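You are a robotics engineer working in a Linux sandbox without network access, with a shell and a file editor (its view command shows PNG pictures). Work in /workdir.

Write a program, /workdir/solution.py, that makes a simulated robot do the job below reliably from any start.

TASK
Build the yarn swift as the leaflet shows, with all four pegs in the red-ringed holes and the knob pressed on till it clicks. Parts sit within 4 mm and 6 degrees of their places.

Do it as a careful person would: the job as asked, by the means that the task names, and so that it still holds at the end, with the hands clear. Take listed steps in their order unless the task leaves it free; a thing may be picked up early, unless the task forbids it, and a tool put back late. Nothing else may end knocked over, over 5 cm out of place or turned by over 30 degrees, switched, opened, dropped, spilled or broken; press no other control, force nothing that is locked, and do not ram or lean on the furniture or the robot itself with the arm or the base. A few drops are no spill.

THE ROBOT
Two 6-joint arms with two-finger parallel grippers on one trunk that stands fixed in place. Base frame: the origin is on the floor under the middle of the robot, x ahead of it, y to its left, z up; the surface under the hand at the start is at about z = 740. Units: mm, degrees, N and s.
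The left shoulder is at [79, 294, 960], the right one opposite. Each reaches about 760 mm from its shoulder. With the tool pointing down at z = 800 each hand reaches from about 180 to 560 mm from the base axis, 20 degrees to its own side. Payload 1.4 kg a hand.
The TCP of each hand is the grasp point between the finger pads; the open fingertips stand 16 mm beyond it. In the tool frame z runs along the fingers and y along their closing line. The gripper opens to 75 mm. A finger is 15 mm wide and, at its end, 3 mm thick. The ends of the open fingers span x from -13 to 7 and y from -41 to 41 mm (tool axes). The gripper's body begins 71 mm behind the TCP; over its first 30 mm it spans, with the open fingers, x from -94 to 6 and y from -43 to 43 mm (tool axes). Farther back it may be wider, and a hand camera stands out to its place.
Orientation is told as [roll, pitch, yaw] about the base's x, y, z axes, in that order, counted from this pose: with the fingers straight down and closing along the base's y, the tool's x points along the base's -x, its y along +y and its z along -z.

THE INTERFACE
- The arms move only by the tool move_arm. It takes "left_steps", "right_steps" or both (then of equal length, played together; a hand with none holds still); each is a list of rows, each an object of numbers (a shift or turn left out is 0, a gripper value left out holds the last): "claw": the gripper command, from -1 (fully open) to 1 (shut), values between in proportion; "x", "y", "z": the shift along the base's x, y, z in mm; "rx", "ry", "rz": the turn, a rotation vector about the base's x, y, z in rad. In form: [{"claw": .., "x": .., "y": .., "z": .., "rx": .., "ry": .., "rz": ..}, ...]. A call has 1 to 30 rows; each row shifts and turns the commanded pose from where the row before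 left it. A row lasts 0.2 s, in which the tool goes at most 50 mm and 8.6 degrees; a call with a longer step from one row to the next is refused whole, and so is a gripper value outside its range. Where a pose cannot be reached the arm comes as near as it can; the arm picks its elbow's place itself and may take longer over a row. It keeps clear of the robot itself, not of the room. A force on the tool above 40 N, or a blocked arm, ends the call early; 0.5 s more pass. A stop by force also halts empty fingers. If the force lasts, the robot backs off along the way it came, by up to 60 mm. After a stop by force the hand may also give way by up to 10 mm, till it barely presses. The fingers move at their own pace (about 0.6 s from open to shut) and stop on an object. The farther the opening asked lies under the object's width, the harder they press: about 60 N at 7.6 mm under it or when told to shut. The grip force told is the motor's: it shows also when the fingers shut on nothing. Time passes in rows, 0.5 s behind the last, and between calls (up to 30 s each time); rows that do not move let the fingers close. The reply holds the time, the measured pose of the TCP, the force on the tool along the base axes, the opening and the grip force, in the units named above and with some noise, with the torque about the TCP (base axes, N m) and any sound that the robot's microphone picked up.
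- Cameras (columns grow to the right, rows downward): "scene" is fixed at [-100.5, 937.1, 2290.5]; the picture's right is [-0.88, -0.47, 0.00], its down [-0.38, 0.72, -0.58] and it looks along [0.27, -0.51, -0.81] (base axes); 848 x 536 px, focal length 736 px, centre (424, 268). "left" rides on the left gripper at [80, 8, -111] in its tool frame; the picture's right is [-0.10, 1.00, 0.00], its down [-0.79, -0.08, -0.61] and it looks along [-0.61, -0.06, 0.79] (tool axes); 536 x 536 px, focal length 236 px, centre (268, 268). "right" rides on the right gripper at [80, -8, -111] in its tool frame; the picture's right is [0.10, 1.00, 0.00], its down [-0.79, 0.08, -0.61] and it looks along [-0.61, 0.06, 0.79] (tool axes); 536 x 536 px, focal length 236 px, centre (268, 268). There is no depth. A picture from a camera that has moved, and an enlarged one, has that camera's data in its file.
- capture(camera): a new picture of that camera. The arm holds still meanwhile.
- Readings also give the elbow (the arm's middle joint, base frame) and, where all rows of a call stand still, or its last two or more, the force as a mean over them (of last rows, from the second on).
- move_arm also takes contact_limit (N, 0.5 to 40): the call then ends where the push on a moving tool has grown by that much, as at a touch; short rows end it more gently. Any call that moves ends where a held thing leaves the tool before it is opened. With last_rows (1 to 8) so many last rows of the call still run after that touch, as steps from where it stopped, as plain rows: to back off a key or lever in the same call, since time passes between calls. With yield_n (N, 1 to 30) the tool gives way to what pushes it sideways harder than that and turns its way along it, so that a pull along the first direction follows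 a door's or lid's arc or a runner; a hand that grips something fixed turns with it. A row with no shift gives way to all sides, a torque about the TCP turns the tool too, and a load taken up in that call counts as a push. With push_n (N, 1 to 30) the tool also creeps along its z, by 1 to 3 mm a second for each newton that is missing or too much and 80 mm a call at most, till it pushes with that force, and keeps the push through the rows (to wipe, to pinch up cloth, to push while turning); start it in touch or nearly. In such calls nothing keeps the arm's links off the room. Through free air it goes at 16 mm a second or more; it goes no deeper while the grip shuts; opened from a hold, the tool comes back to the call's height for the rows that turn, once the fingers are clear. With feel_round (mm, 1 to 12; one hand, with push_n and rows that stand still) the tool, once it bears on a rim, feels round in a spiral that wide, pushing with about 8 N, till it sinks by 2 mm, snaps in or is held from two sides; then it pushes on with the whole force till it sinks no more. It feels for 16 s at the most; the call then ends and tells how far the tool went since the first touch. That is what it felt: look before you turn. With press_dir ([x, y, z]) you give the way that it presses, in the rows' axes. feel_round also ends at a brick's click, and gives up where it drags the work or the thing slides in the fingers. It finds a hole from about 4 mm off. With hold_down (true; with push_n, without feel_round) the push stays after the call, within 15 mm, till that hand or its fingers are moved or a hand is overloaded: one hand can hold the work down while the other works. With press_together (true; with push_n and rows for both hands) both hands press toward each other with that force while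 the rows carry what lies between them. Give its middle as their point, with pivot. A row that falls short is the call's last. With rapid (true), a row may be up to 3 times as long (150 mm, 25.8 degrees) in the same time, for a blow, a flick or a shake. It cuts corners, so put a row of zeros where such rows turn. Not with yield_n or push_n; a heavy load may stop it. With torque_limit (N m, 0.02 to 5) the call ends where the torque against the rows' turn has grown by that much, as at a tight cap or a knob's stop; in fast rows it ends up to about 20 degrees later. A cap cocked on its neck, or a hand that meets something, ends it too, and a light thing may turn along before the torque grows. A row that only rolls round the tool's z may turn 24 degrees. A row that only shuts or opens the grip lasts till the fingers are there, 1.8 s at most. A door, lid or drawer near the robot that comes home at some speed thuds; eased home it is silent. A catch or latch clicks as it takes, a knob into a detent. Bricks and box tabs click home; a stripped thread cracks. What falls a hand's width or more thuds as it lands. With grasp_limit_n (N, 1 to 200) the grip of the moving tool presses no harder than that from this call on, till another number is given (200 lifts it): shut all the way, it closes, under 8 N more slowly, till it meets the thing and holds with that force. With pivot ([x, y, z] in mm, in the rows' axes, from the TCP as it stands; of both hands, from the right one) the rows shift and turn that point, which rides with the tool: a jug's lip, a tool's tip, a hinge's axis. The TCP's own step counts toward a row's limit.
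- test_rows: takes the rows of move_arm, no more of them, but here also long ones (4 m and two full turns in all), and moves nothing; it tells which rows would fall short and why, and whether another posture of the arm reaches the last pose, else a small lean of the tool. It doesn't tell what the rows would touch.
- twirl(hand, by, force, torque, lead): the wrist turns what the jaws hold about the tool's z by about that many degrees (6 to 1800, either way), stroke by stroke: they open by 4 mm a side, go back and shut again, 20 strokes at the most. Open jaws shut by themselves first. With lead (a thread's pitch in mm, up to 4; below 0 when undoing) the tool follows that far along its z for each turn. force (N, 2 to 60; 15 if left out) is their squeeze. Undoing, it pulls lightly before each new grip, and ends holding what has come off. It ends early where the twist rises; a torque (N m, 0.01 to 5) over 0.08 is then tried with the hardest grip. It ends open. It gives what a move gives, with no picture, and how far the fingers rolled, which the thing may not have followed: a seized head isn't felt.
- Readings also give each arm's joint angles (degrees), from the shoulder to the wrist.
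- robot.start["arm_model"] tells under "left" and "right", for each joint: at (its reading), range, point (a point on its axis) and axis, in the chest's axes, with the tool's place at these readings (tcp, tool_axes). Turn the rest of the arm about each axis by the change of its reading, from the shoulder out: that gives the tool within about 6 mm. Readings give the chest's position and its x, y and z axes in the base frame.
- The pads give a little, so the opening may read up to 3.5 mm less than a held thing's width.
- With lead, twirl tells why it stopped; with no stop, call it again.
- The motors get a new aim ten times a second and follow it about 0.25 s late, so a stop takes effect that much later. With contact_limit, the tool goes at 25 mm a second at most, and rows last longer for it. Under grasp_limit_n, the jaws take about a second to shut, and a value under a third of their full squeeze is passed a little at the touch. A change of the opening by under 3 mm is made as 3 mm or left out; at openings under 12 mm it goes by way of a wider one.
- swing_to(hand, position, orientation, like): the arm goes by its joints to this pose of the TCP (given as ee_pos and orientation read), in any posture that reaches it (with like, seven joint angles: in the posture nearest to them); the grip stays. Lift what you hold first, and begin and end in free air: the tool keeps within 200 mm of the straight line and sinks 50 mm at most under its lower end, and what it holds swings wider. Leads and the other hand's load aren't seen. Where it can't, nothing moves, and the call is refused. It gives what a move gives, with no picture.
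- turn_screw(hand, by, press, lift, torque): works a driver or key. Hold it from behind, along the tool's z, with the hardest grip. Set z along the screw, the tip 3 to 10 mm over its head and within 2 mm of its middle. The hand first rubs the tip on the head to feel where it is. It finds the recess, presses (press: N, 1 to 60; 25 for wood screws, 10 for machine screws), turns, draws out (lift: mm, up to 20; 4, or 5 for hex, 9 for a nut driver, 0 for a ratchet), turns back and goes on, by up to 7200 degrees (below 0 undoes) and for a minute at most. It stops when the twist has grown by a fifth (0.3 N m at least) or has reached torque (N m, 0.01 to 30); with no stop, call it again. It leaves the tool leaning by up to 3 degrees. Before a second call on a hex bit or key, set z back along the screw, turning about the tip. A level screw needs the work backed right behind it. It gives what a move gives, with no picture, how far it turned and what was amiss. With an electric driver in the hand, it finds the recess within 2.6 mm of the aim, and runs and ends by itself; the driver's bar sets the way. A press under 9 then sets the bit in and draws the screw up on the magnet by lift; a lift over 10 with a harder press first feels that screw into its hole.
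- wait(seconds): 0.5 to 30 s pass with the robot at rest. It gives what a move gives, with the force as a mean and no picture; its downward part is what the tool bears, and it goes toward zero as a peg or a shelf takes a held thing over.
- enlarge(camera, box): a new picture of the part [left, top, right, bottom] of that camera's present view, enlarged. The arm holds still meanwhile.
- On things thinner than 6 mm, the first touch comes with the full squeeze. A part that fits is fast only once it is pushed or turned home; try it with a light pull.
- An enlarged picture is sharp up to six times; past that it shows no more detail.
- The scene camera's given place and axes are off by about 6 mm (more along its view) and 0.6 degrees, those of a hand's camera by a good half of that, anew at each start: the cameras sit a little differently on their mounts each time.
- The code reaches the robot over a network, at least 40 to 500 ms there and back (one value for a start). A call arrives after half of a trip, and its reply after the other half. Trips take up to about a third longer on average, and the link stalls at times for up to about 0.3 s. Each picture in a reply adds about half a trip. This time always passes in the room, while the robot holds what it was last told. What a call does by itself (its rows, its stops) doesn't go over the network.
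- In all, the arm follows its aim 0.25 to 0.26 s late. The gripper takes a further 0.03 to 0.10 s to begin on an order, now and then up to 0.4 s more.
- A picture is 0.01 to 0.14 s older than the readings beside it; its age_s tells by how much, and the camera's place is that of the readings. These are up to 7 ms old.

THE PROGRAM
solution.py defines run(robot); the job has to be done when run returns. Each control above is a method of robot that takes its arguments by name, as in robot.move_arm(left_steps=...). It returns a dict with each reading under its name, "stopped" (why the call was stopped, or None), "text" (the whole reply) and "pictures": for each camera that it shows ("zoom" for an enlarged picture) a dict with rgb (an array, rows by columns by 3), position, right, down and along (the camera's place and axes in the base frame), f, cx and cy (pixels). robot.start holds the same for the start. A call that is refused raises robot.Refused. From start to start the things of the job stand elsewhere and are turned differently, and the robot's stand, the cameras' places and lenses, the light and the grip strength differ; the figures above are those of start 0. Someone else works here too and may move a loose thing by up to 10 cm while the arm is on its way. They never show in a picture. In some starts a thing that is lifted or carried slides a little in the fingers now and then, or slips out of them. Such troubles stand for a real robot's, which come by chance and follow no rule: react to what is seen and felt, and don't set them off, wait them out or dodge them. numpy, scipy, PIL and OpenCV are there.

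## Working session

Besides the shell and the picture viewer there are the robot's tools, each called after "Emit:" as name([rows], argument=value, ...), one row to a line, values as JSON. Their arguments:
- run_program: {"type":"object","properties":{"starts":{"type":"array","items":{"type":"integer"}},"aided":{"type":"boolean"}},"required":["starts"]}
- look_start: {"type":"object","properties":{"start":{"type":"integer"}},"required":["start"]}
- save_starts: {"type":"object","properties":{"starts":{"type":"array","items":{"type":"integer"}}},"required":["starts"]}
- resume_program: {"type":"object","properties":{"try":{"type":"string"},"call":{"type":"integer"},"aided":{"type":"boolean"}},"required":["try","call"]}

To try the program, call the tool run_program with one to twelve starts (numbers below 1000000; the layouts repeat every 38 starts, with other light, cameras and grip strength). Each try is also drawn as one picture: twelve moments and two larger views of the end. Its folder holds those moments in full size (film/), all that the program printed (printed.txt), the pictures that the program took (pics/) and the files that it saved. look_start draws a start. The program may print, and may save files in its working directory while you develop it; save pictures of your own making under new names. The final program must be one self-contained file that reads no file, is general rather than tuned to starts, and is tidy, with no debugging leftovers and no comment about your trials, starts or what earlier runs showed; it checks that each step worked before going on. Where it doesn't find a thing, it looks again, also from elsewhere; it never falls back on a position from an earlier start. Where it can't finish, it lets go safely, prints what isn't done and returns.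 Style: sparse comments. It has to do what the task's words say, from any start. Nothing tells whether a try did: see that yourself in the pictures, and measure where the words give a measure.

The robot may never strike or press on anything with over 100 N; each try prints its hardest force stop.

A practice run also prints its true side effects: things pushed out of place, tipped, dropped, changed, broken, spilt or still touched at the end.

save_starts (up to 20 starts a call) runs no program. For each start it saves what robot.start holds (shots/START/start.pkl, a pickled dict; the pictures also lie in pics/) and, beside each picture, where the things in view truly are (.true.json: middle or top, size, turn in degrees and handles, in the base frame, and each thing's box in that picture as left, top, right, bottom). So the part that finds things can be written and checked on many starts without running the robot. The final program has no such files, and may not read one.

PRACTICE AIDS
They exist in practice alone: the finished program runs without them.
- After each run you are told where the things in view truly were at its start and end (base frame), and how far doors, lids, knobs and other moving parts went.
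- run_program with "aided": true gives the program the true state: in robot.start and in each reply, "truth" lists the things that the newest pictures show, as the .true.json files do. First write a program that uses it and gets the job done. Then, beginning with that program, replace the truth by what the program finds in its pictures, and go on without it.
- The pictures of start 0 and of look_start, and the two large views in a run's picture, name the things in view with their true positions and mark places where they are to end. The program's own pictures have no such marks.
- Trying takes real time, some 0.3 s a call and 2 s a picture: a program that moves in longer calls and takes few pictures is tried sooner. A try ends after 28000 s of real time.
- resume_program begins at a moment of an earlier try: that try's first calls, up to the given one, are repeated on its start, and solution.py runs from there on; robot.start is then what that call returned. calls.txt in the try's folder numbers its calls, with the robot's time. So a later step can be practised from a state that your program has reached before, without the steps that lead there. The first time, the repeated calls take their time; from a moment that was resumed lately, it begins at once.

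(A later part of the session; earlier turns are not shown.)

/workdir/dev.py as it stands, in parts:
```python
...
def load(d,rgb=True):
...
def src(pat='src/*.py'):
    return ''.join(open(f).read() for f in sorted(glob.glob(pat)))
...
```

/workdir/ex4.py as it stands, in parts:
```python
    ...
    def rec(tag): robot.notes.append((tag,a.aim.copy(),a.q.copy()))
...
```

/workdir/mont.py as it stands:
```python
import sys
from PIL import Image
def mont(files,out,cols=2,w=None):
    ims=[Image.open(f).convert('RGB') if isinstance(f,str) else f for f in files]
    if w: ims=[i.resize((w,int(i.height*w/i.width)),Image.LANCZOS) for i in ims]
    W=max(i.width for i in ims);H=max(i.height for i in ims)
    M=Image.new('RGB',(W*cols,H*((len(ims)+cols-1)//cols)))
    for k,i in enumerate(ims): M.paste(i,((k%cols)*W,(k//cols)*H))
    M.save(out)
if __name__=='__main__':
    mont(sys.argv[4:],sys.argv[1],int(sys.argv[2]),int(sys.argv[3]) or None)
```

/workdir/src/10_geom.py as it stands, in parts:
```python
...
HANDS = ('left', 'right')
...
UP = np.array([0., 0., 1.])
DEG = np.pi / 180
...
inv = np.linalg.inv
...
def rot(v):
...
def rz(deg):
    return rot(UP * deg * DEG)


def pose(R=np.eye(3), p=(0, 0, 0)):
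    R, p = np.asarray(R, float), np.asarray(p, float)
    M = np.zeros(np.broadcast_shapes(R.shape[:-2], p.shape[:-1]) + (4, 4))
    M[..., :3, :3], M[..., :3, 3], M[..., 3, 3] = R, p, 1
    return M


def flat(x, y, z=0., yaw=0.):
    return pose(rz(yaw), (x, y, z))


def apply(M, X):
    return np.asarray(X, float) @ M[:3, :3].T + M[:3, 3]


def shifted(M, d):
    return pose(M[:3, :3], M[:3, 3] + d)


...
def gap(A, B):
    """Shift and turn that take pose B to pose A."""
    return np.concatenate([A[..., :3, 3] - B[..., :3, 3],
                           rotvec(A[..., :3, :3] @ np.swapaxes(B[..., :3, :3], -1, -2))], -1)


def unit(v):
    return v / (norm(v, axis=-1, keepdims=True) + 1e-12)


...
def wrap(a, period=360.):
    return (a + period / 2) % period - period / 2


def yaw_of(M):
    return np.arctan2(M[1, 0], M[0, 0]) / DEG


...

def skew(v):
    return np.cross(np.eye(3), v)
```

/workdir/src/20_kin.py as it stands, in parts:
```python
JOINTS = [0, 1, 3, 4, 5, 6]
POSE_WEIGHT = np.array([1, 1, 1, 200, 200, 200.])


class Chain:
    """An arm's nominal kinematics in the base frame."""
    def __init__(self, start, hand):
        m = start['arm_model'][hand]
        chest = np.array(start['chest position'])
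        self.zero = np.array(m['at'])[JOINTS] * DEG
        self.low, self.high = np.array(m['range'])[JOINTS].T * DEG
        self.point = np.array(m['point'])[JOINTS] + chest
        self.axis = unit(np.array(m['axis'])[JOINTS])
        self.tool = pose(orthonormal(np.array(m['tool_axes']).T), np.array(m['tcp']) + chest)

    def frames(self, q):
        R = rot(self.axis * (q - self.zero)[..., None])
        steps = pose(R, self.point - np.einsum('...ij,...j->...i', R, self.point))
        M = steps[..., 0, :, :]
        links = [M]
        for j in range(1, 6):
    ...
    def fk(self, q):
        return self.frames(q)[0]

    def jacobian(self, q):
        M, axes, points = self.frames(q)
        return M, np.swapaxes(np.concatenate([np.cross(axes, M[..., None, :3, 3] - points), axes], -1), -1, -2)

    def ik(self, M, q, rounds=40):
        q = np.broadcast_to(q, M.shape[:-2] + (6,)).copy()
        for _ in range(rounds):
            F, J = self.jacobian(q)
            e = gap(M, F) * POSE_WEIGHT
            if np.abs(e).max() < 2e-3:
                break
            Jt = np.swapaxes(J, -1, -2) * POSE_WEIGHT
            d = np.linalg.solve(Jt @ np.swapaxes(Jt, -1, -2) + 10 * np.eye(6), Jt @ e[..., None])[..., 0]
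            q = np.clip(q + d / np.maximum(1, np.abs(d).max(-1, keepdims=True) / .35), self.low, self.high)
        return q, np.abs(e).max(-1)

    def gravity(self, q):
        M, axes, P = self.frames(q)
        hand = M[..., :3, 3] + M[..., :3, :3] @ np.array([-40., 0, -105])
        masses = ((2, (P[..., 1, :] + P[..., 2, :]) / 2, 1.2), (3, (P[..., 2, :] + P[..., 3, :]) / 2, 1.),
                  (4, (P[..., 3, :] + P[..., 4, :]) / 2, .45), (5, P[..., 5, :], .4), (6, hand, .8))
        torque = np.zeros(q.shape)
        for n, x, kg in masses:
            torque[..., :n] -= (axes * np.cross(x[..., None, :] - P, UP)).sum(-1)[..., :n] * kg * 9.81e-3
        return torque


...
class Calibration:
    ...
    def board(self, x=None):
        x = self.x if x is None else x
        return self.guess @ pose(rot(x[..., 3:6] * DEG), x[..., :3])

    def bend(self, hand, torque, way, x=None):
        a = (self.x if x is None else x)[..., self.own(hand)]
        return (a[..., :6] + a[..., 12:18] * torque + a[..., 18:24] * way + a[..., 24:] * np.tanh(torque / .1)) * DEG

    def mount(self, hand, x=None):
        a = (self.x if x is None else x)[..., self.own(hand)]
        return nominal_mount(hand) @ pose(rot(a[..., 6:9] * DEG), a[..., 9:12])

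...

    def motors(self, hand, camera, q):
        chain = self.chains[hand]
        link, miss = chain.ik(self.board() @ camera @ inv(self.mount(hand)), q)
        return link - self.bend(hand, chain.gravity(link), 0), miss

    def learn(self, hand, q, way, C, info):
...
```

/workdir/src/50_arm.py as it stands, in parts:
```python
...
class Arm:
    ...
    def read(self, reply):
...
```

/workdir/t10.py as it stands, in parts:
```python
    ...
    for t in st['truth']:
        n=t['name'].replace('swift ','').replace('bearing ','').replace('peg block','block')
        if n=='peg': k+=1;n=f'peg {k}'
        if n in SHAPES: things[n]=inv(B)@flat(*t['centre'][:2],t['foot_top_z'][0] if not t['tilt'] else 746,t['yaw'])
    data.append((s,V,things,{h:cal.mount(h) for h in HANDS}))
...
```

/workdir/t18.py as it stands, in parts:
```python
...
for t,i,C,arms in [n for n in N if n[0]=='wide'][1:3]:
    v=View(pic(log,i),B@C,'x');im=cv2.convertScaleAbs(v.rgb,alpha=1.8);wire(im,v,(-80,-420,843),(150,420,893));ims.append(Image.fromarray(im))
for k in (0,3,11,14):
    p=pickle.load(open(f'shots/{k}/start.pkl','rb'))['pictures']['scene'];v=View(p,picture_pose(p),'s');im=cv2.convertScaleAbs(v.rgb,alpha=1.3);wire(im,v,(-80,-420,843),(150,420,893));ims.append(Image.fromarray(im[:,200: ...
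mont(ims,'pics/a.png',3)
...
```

View /workdir/pics/a.png

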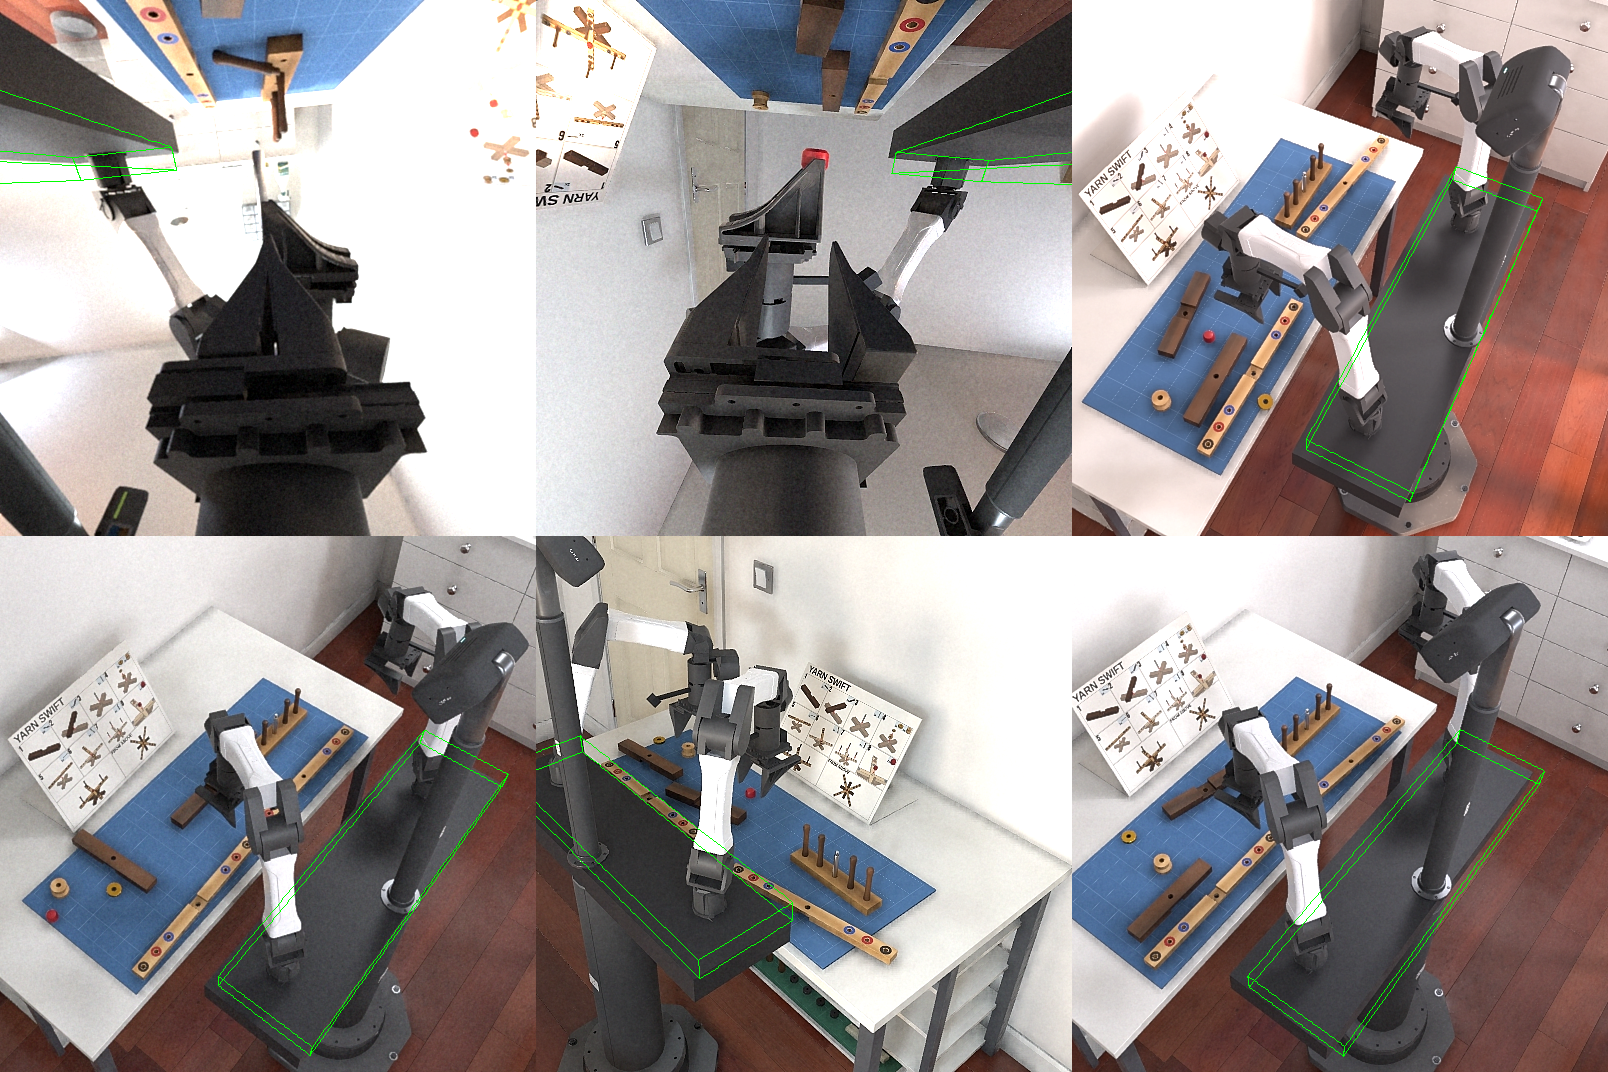

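View /workdir/pics/b.png

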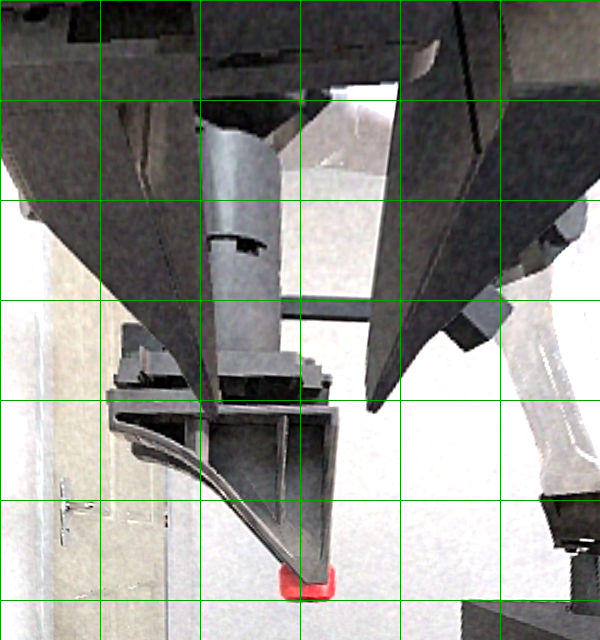

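```bash
cd /workdir && sed -i 's/(-80,-420,843),(150,420,893)/(-90,-420,795),(160,420,853)/g' t18.py && python t18.py && python mont.py pics/a.png 1 1200 pics/a.png
```

```text
(no output)
```

View /workdir/pics/a.png

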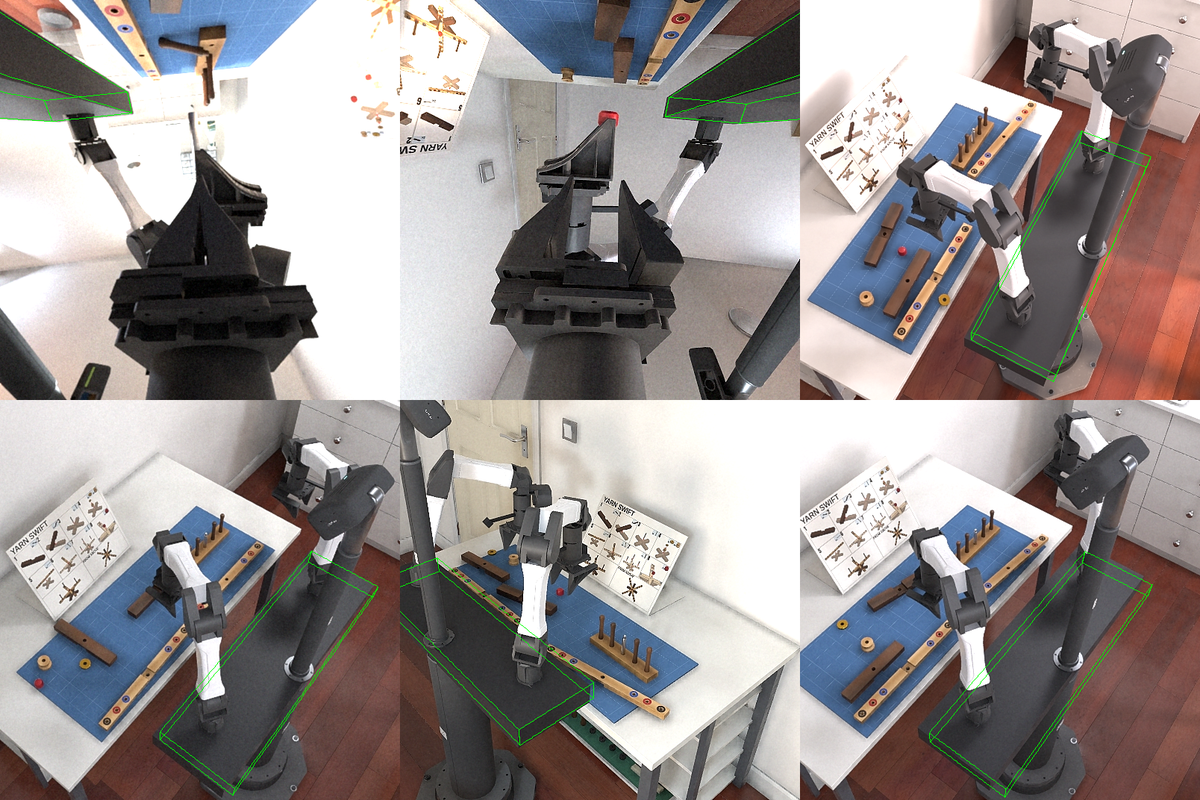

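```bash
cd /workdir
cat > t17.py <<'E'
from dev import *
exec(src())
for s in (1,):
    log,N=load(f'runs/010_start{s}');ch=Chain(log[0][2],'right')
    A=np.array([n[1] for n in N]);Q=np.array([n[2] for n in N]);R=[l[2] for l in log[2:2+66]]
    W=np.array([np.r_[r['right_contact_force'],1000*np.array(r['right_wrist_torque'])] for r in R])
    J=ch.jacobian(Q[:66])[1];tau=np.einsum('nij,ni->nj',J,W)/1000
    for j in range(6):
        x=(A-Q)[:66,j];p=np.polyfit(x,tau[:,j],1);print(j,p,'resid deg',np.std(tau[:,j]-np.polyval(p,x))/abs(p[0])/DEG, 'Nm',np.std(tau[:,j]-np.polyval(p,x)),'range',np.ptp(x)/DEG)
E
python t17.py; grep -c . runs/010_start1/calls.txt; python - <<'E'
import pickle
log,_=pickle.load(open('/workdir/runs/010_start1/rec.pkl','rb'));print(list(log[5][2].keys()))
E
```

```text
0 [-14.87   0.01] resid deg 0.9045873328798307 Nm 0.23483646667188748 range 0.8409669570753795
1 [42.08  0.05] resid deg 0.5069404052344777 Nm 0.372334693546641 range 1.6072611466582116
2 [-98.34   0.47] resid deg 0.3772250557975462 Nm 0.6474696136765496 range 1.8416123964486733
3 [-40.1    0.78] resid deg 1.1572734664831288 Nm 0.8099262309981693 range 0.8922666114214469
4 [-1.82  0.04] resid deg 3.359498664986462 Nm 0.10687426852213008 range 0.6064982609251187
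5 [-5.81 -0.02] resid deg 0.6702881181584301 Nm 0.06791329540549253 range 1.049851063621148
104
['stopped', 'text', 'time', 'left_ee_pos', 'left_orientation', 'left_contact_force', 'left_wrist_torque', 'left_opening', 'left_gripper_force', 'left_joint angles', 'left_elbow', 'right_ee_pos', 'right_orientation', 'right_contact_force', 'right_wrist_torque', 'right_opening', 'right_gripper_force', 'right_joint angles', 'right_elbow', "right joints allow a turn about the tool's z of", 'chest position', 'chest axes', 'pictures']
```

```bash
cd /workdir && python - <<'E'
s=open('src/20_kin.py').read()
s=s.replace("POSE_WEIGHT = np.array([1, 1, 1, 200, 200, 200.])\n","LEAST_BEND = 16 * DEG\n")
s=s.replace("""np.array(m['tcp']) + chest)
""","""np.array(m['tcp']) + chest)
        M, axes, P = self.frames(np.array([0, 0, 0, 0, np.pi / 2, 0]))
        wrist = P[4] + axes[4] * ((P[5] - P[4]) @ axes[4])
        self.wrist = apply(inv(M), wrist)
        self.links = np.diff([P[0] * [1, 1, 0], P[1], P[2], P[3], wrist], axis=0) @ [1, 0, 1j]
        self.ahead = axes[4] @ [1, 0, 1j]
""")
a=s.index("    def ik(self");b=s.index("    def gravity")
s=s[:a]+'''    def ik(self, M):
        """The angles that reach pose M or come near it, and the degrees they have to spare (below 0: out of reach)."""
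        x, z = M[..., :3, 0], M[..., :3, 2]
        W = M[..., :3, :3] @ self.wrist + M[..., :3, 3] - self.point[0] * [1, 1, 0]
        out = unit(W * [1, 1, 0])
        left = np.cross(UP, out)
        roll_axis = unit(np.cross(z, left))
        pitch = np.angle(self.ahead / (dot(roll_axis, out) + 1j * roll_axis[..., 2]))
        shoulder, upper, fore, hand = self.links
        span = dot(W, out) + 1j * W[..., 2] - shoulder - hand * np.exp(-1j * pitch)
        c = (abs(span) ** 2 - abs(upper) ** 2 - abs(fore) ** 2) / (2 * abs(upper * fore))
        elbow = np.angle(fore / upper) + np.arccos(np.clip(c, -1, np.cos(LEAST_BEND)))
        lift = np.angle((upper + fore * np.exp(-1j * elbow)) / span)
        q = np.stack([-np.arctan2(out[..., 1], out[..., 0]), lift, elbow, pitch - lift - elbow,
                      np.arccos(np.clip(-dot(z, left), -1, 1)),
                      np.arctan2(dot(x, np.cross(z, roll_axis)), -dot(x, roll_axis))], -1)
        spare = np.minimum(np.minimum(q - self.low, self.high - q).min(-1) / DEG, (np.cos(LEAST_BEND) - c) * 100)
        return np.clip(q, self.low, self.high), spare

'''+s[b:]
s=s.replace('''    def motors(self, hand, camera, q):
        chain = self.chains[hand]
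        link, miss = chain.ik(self.board() @ camera @ inv(self.mount(hand)), q)
        return link - self.bend(hand, chain.gravity(link), 0), miss
''','''    def motors(self, hand, camera):
        chain = self.chains[hand]
        link, spare = chain.ik(self.board() @ camera @ inv(self.mount(hand)))
        q = link - self.bend(hand, chain.gravity(link), 0)
        return q, np.minimum(spare, np.minimum(q - chain.low, chain.high - q).min(-1) / DEG)
''')
open('src/20_kin.py','w').write(s)
s=open('src/10_geom.py').read()
s=s.replace("def unit(v):","def dot(a, b):\n    return (a * b).sum(-1)\n\n\ndef unit(v):")
s=s.replace("    return np.asarray(X, float) @ M[:3, :3].T + M[:3, 3]\n","    X = np.asarray(X, float)\n    if M.ndim == 2:\n        return X @ M[:3, :3].T + M[:3, 3]\n    return X @ np.swapaxes(M[..., :3, :3], -1, -2) + M[..., None, :3, 3]\n")
s=s.replace("return pose(M[:3, :3], M[:3, 3] + d)","return pose(M[..., :3, :3], M[..., :3, 3] + d)")
s=s.replace("return rot(UP * deg * DEG)","return rot(np.multiply.outer(deg, UP) * DEG)")
s=s.replace("return np.arctan2(M[1, 0], M[0, 0]) / DEG","return np.arctan2(M[..., 1, 0], M[..., 0, 0]) / DEG")
s=s.replace("\n\ndef skew(v):\n    return np.cross(np.eye(3), v)\n","")
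open('src/10_geom.py','w').write(s)
E
cat > t19.py <<'E'
from dev import *
exec(src('src/[12]*.py'))
for k in (0,5):
  st=pickle.load(open(f'shots/{k}/start.pkl','rb'))
  for h in HANDS:
    ch=Chain(st,h);rng=np.random.default_rng(0)
    q=np.array([0,30,80,50,90,0])*DEG+rng.uniform(-1,1,(2000,6))*np.array([70,30,40,35,50,110])*DEG
    t=time.time();q2,sp=ch.ik(ch.fk(q));print(time.time()-t,np.abs(q2-q).max(0)/DEG,np.abs(gap(ch.fk(q2),ch.fk(q))).max(0),ch.wrist,ch.links,ch.ahead)
L=[]
for k in range(26):
    th={}
    for f in glob.glob(f'shots/{k}/pics/*.true.json'):
        for t in json.load(open(f))['things']: th[(t['name'],tuple(t['centre']))]=t
    b=[t for t in th.values() if 'board' in t['name']][0];B=flat(*b['centre'][:2],746,b['yaw']+90);things={};n=0
    for t in sorted(th.values(),key=lambda t:-t['centre'][1]):
        m=t['name'].replace('swift ','').replace('bearing ','').replace('peg block','block')
        if m=='peg': n+=1;m=f'peg {n}'
        if 'board' not in m and 'leaf' not in m: things[m]=inv(B)@flat(*t['centre'][:2],t['foot_top_z'][0] if not t['tilt'] else 746,t['yaw'])
    L.append((B,things));print(k,len(things),B[:2,3].astype(int),' '.join('%s(%d,%d,%d)'%(m[0]+m[-4:-2],*(B@M)[:2,3],wrap(yaw_of(B@M),180)) for m,M in sorted(things.items()) if 'peg' not in m and m not in('spindle','block')))
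pickle.dump(L,open('layouts.pkl','wb'))
E
python t19.py
```

```text
0.011155366897583008 [  0.02   0.02   0.04 172.87   0.02   0.01] [457.03 432.5  482.09   2.8    3.     0.  ] [ -44.06   -0.03 -166.38] [ 19.96+960.j    -0.01+264.02j -59.95+245.02j  -0.05 +73.91j] (-0.9999999953611188-4.623697856987689e-05j)
0.010635137557983398 [140.    39.78  50.6  172.87  99.88 219.87] [ 320.27 1204.03  336.81    3.14    2.79    3.09] [ -43.98    0.04 -166.3 ] [ 19.95+960.j     0.04+263.97j -60.1 +244.97j   0.05 +74.05j] (0.9999999911596573+0.0001143010719186038j)
0.007943391799926758 [  0.01   0.01   0.01 172.87   0.01   0.01] [456.93 432.53 482.06   2.8    3.     0.  ] [ -43.98    0.01 -166.36] [ 20.06+960.1j   -0.05+263.95j -59.99+244.95j  -0.04 +73.94j] (-0.9999999951222672+5.41010918988121e-05j)
0.007917404174804688 [140.    39.76  50.63 172.87  99.88 219.87] [ 320.29 1203.82  336.88    3.14    2.79    3.09] [ -44.07    0.03 -166.23] [ 20.  +960.1j    0.03+264.j   -59.96+244.98j  -0.06 +73.99j] (0.9999999995126391+3.1134282064878335e-05j)
0 13 [481  30] kkn(494,233,5) l a(351,268,-89) lfo(579,205,-79) rri(293,317,80) ris(500,428,71) u a(414,-361,83) ufo(419,321,-87)
1 13 [431  30] kkn(487,188,-83) l a(301,268,-89) lfo(533,19,68) rri(248,249,-81) ris(379,173,67) u a(287,-297,79) ufo(382,385,-85)
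2 13 [379 -41] kkn(341,-65,38) l a(249,197,-89) lfo(430,-147,12) rri(481,402,1) ris(477,259,89) u a(249,-279,-89) ufo(491,58,88)
3 13 [481  30] kkn(574,495,51) l a(329,257,-87) lfo(519,-4,-89) rri(512,352,0) ris(611,434,-12) u a(351,-208,-89) ufo(565,296,2)
4 13 [481  11] kkn(520,310,87) l a(349,249,-89) lfo(569,-6,-45) rri(601,236,-37) ris(589,392,76) u a(378,-341,-73) ufo(424,321,-89)
5 13 [431 -70] kkn(358,304,75) l a(301,168,-89) lfo(471,-70,-89) rri(527,202,-35) ris(542,1,5) u a(358,-215,86) ufo(551,364,85)
6 13 [432 146] kkn(358,103,16) l a(300,383,-89) lfo(537,183,-70) rri(501,383,45) ris(547,507,78) u a(317,-192,78) ufo(362,549,88)
7 13 [481 -20] kkn(410,77,0) l a(351,218,-89) lfo(322,-169,80) rri(548,116,-30) ris(584,369,-64) u a(421,-177,-85) ufo(443,253,84)
8 13 [431 130] kkn(440,582,-43) l a(301,368,-89) lfo(521,174,89) rri(413,199,7) ris(520,533,-36) u a(344,-177,-78) ufo(498,425,14)
9 13 [478  89] kkn(455,287,-39) l a(347,327,-89) lfo(508,175,14) rri(421,85,-44) ris(482,540,-16) u a(610,-110,-84) ufo(595,414,-32)
10 13 [381 -20] kkn(478,215,72) l a(251,218,-89) lfo(339,12,79) rri(535,46,-50) ris(497,402,56) u a(251,-258,-89) ufo(326,290,-89)
11 13 [381 -20] kkn(476,63,-11) l a(251,218,-89) lfo(352,103,-73) rri(448,458,-86) ris(473,342,-48) u a(282,-363,-79) ufo(361,378,-82)
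12 13 [431  30] kkn(485,486,70) l a(255,334,86) lfo(477,8,7) rri(536,150,76) ris(503,308,-39) u a(325,-272,77) ufo(376,340,-89)
13 13 [431  38] kkn(581,384,74) l a(300,276,-89) lfo(572,-182,85) rri(365,67,84) ris(564,307,-73) u a(302,-200,-89) ufo(470,511,-60)
14 13 [481  30] kkn(475,-6,-77) l a(351,268,-89) lfo(580,49,76) rri(633,272,76) ris(507,283,-63) u a(338,-259,84) ufo(426,340,-89)
15 13 [381 -70] kkn(307,37,10) l a(251,168,-89) lfo(470,-4,-75) rri(389,247,35) ris(517,318,-64) u a(250,-424,-77) ufo(326,240,-89)
16 13 [481  95] kkn(464,88,-23) l a(352,334,-89) lfo(518,175,6) rri(409,247,-88) ris(473,268,-13) u a(371,-125,89) ufo(624,400,88)
17 13 [484 -97] kkn(600,187,10) l a(333,127,-87) lfo(499,-97,67) rri(624,62,-30) ris(543,191,-11) u a(356,-336,-89) ufo(427,213,-89)Traceback (most recent call last):
  File "/workdir/t19.py", line 14, in <module>
    b=[t for t in th.values() if 'board' in t['name']][0];B=flat(*b['centre'][:2],746,b['yaw']+90);things={};n=0
      ~~~~~~~~~~~~~~~~~~~~~~~~~~~~~~~~~~~~~~~~~~~~~~~~^^^
IndexError: list index out of range
```

```bash
cd /workdir && python - <<'E'
s=open('src/20_kin.py').read()
s=s.replace("        self.ahead = axes[4] @ [1, 0, 1j]\n","        self.mirror = -np.sign(self.axis[0, 2])\n")
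s=s.replace("np.angle(self.ahead / (dot(roll_axis, out) + 1j * roll_axis[..., 2]))","np.pi - np.arctan2(roll_axis[..., 2], dot(roll_axis, out))")
s=s.replace("""[-np.arctan2(out[..., 1], out[..., 0]), lift, elbow, pitch - lift - elbow,
                      np.arccos(np.clip(-dot(z, left), -1, 1)),
                      np.arctan2(dot(x, np.cross(z, roll_axis)), -dot(x, roll_axis))], -1)""","""[-self.mirror * np.arctan2(out[..., 1], out[..., 0]), lift, elbow, pitch - lift - elbow,
                      np.arccos(np.clip(-self.mirror * dot(z, left), -1, 1)),
                      self.mirror * np.arctan2(dot(x, np.cross(z, roll_axis)), -dot(x, roll_axis))], -1)""")
open('src/20_kin.py','w').write(s)
s=open('t19.py').read()
s=s.replace(",ch.wrist,ch.links,ch.ahead","").replace("    b=[t for t in th.values() if 'board' in t['name']][0];B=flat(*b['centre'][:2],746,b['yaw']+90);","    b=[t for t in th.values() if 'block' in t['name']][0];bb=[t for t in th.values() if 'board' in t['name']]\n    B=flat(*bb[0]['centre'][:2],746,bb[0]['yaw']+90) if bb else flat(b['centre'][0]-20,b['centre'][1]+310,746,0);")
s=s.replace("L.append((B,things));print","L.append((B,things))\n    if k>17: print")
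open('t19.py','w').write(s)
E
python t19.py
```

```text
0.008800029754638672 [0.02 0.02 0.04 0.02 0.02 0.01] [0.1  0.1  0.04 0.   0.   0.  ]
0.00676274299621582 [0.01 0.02 0.04 0.03 0.01 0.01] [0.06 0.06 0.05 0.   0.   0.  ]
0.007768154144287109 [0.01 0.01 0.01 0.02 0.01 0.01] [0.05 0.05 0.03 0.   0.   0.  ]
0.006908416748046875 [0.01 0.01 0.02 0.02 0.01 0.01] [0.04 0.04 0.03 0.   0.   0.  ]
18 13 [481  30] kkn(526,350,6) l a(351,268,-89) lfo(519,123,28) rri(622,290,83) ris(559,424,-45) u a(340,-243,80) ufo(439,391,84)
19 13 [431  80] kkn(569,255,-3) l a(260,336,-85) lfo(521,76,-52) rri(583,397,-9) ris(362,207,-66) u a(386,-177,89) ufo(511,555,-55)
20 13 [437  68] kkn(577,134,-43) l a(317,395,88) lfo(405,24,-76) rri(490,407,82) ris(522,462,3) u a(307,-170,-89) ufo(400,378,86)
21 13 [481  30] kkn(481,245,17) l a(351,268,-89) lfo(465,86,85) rri(492,434,-22) ris(568,434,-77) u a(351,-208,-89) ufo(426,340,-89)
22 13 [484 -14] kkn(517,450,89) l a(355,224,-89) lfo(528,-120,5) rri(469,34,17) ris(596,369,-3) u a(354,-252,-89) ufo(603,178,-83)
23 13 [381 -20] kkn(274,185,-29) l a(205,301,87) lfo(424,-111,17) rri(478,266,-28) ris(387,275,8) u a(231,-167,89) ufo(317,409,86)
24 13 [384 -77] kkn(513,315,22) l a(254,161,-89) lfo(420,-37,-9) rri(464,202,76) ris(533,170,-86) u a(258,-469,85) ufo(371,311,-87)
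25 13 [383 -65] kkn(444,392,0) l a(251,154,-88) lfo(423,-63,-88) rri(332,-59,-80) ris(481,57,55) u a(262,-320,74) ufo(356,367,87)
```

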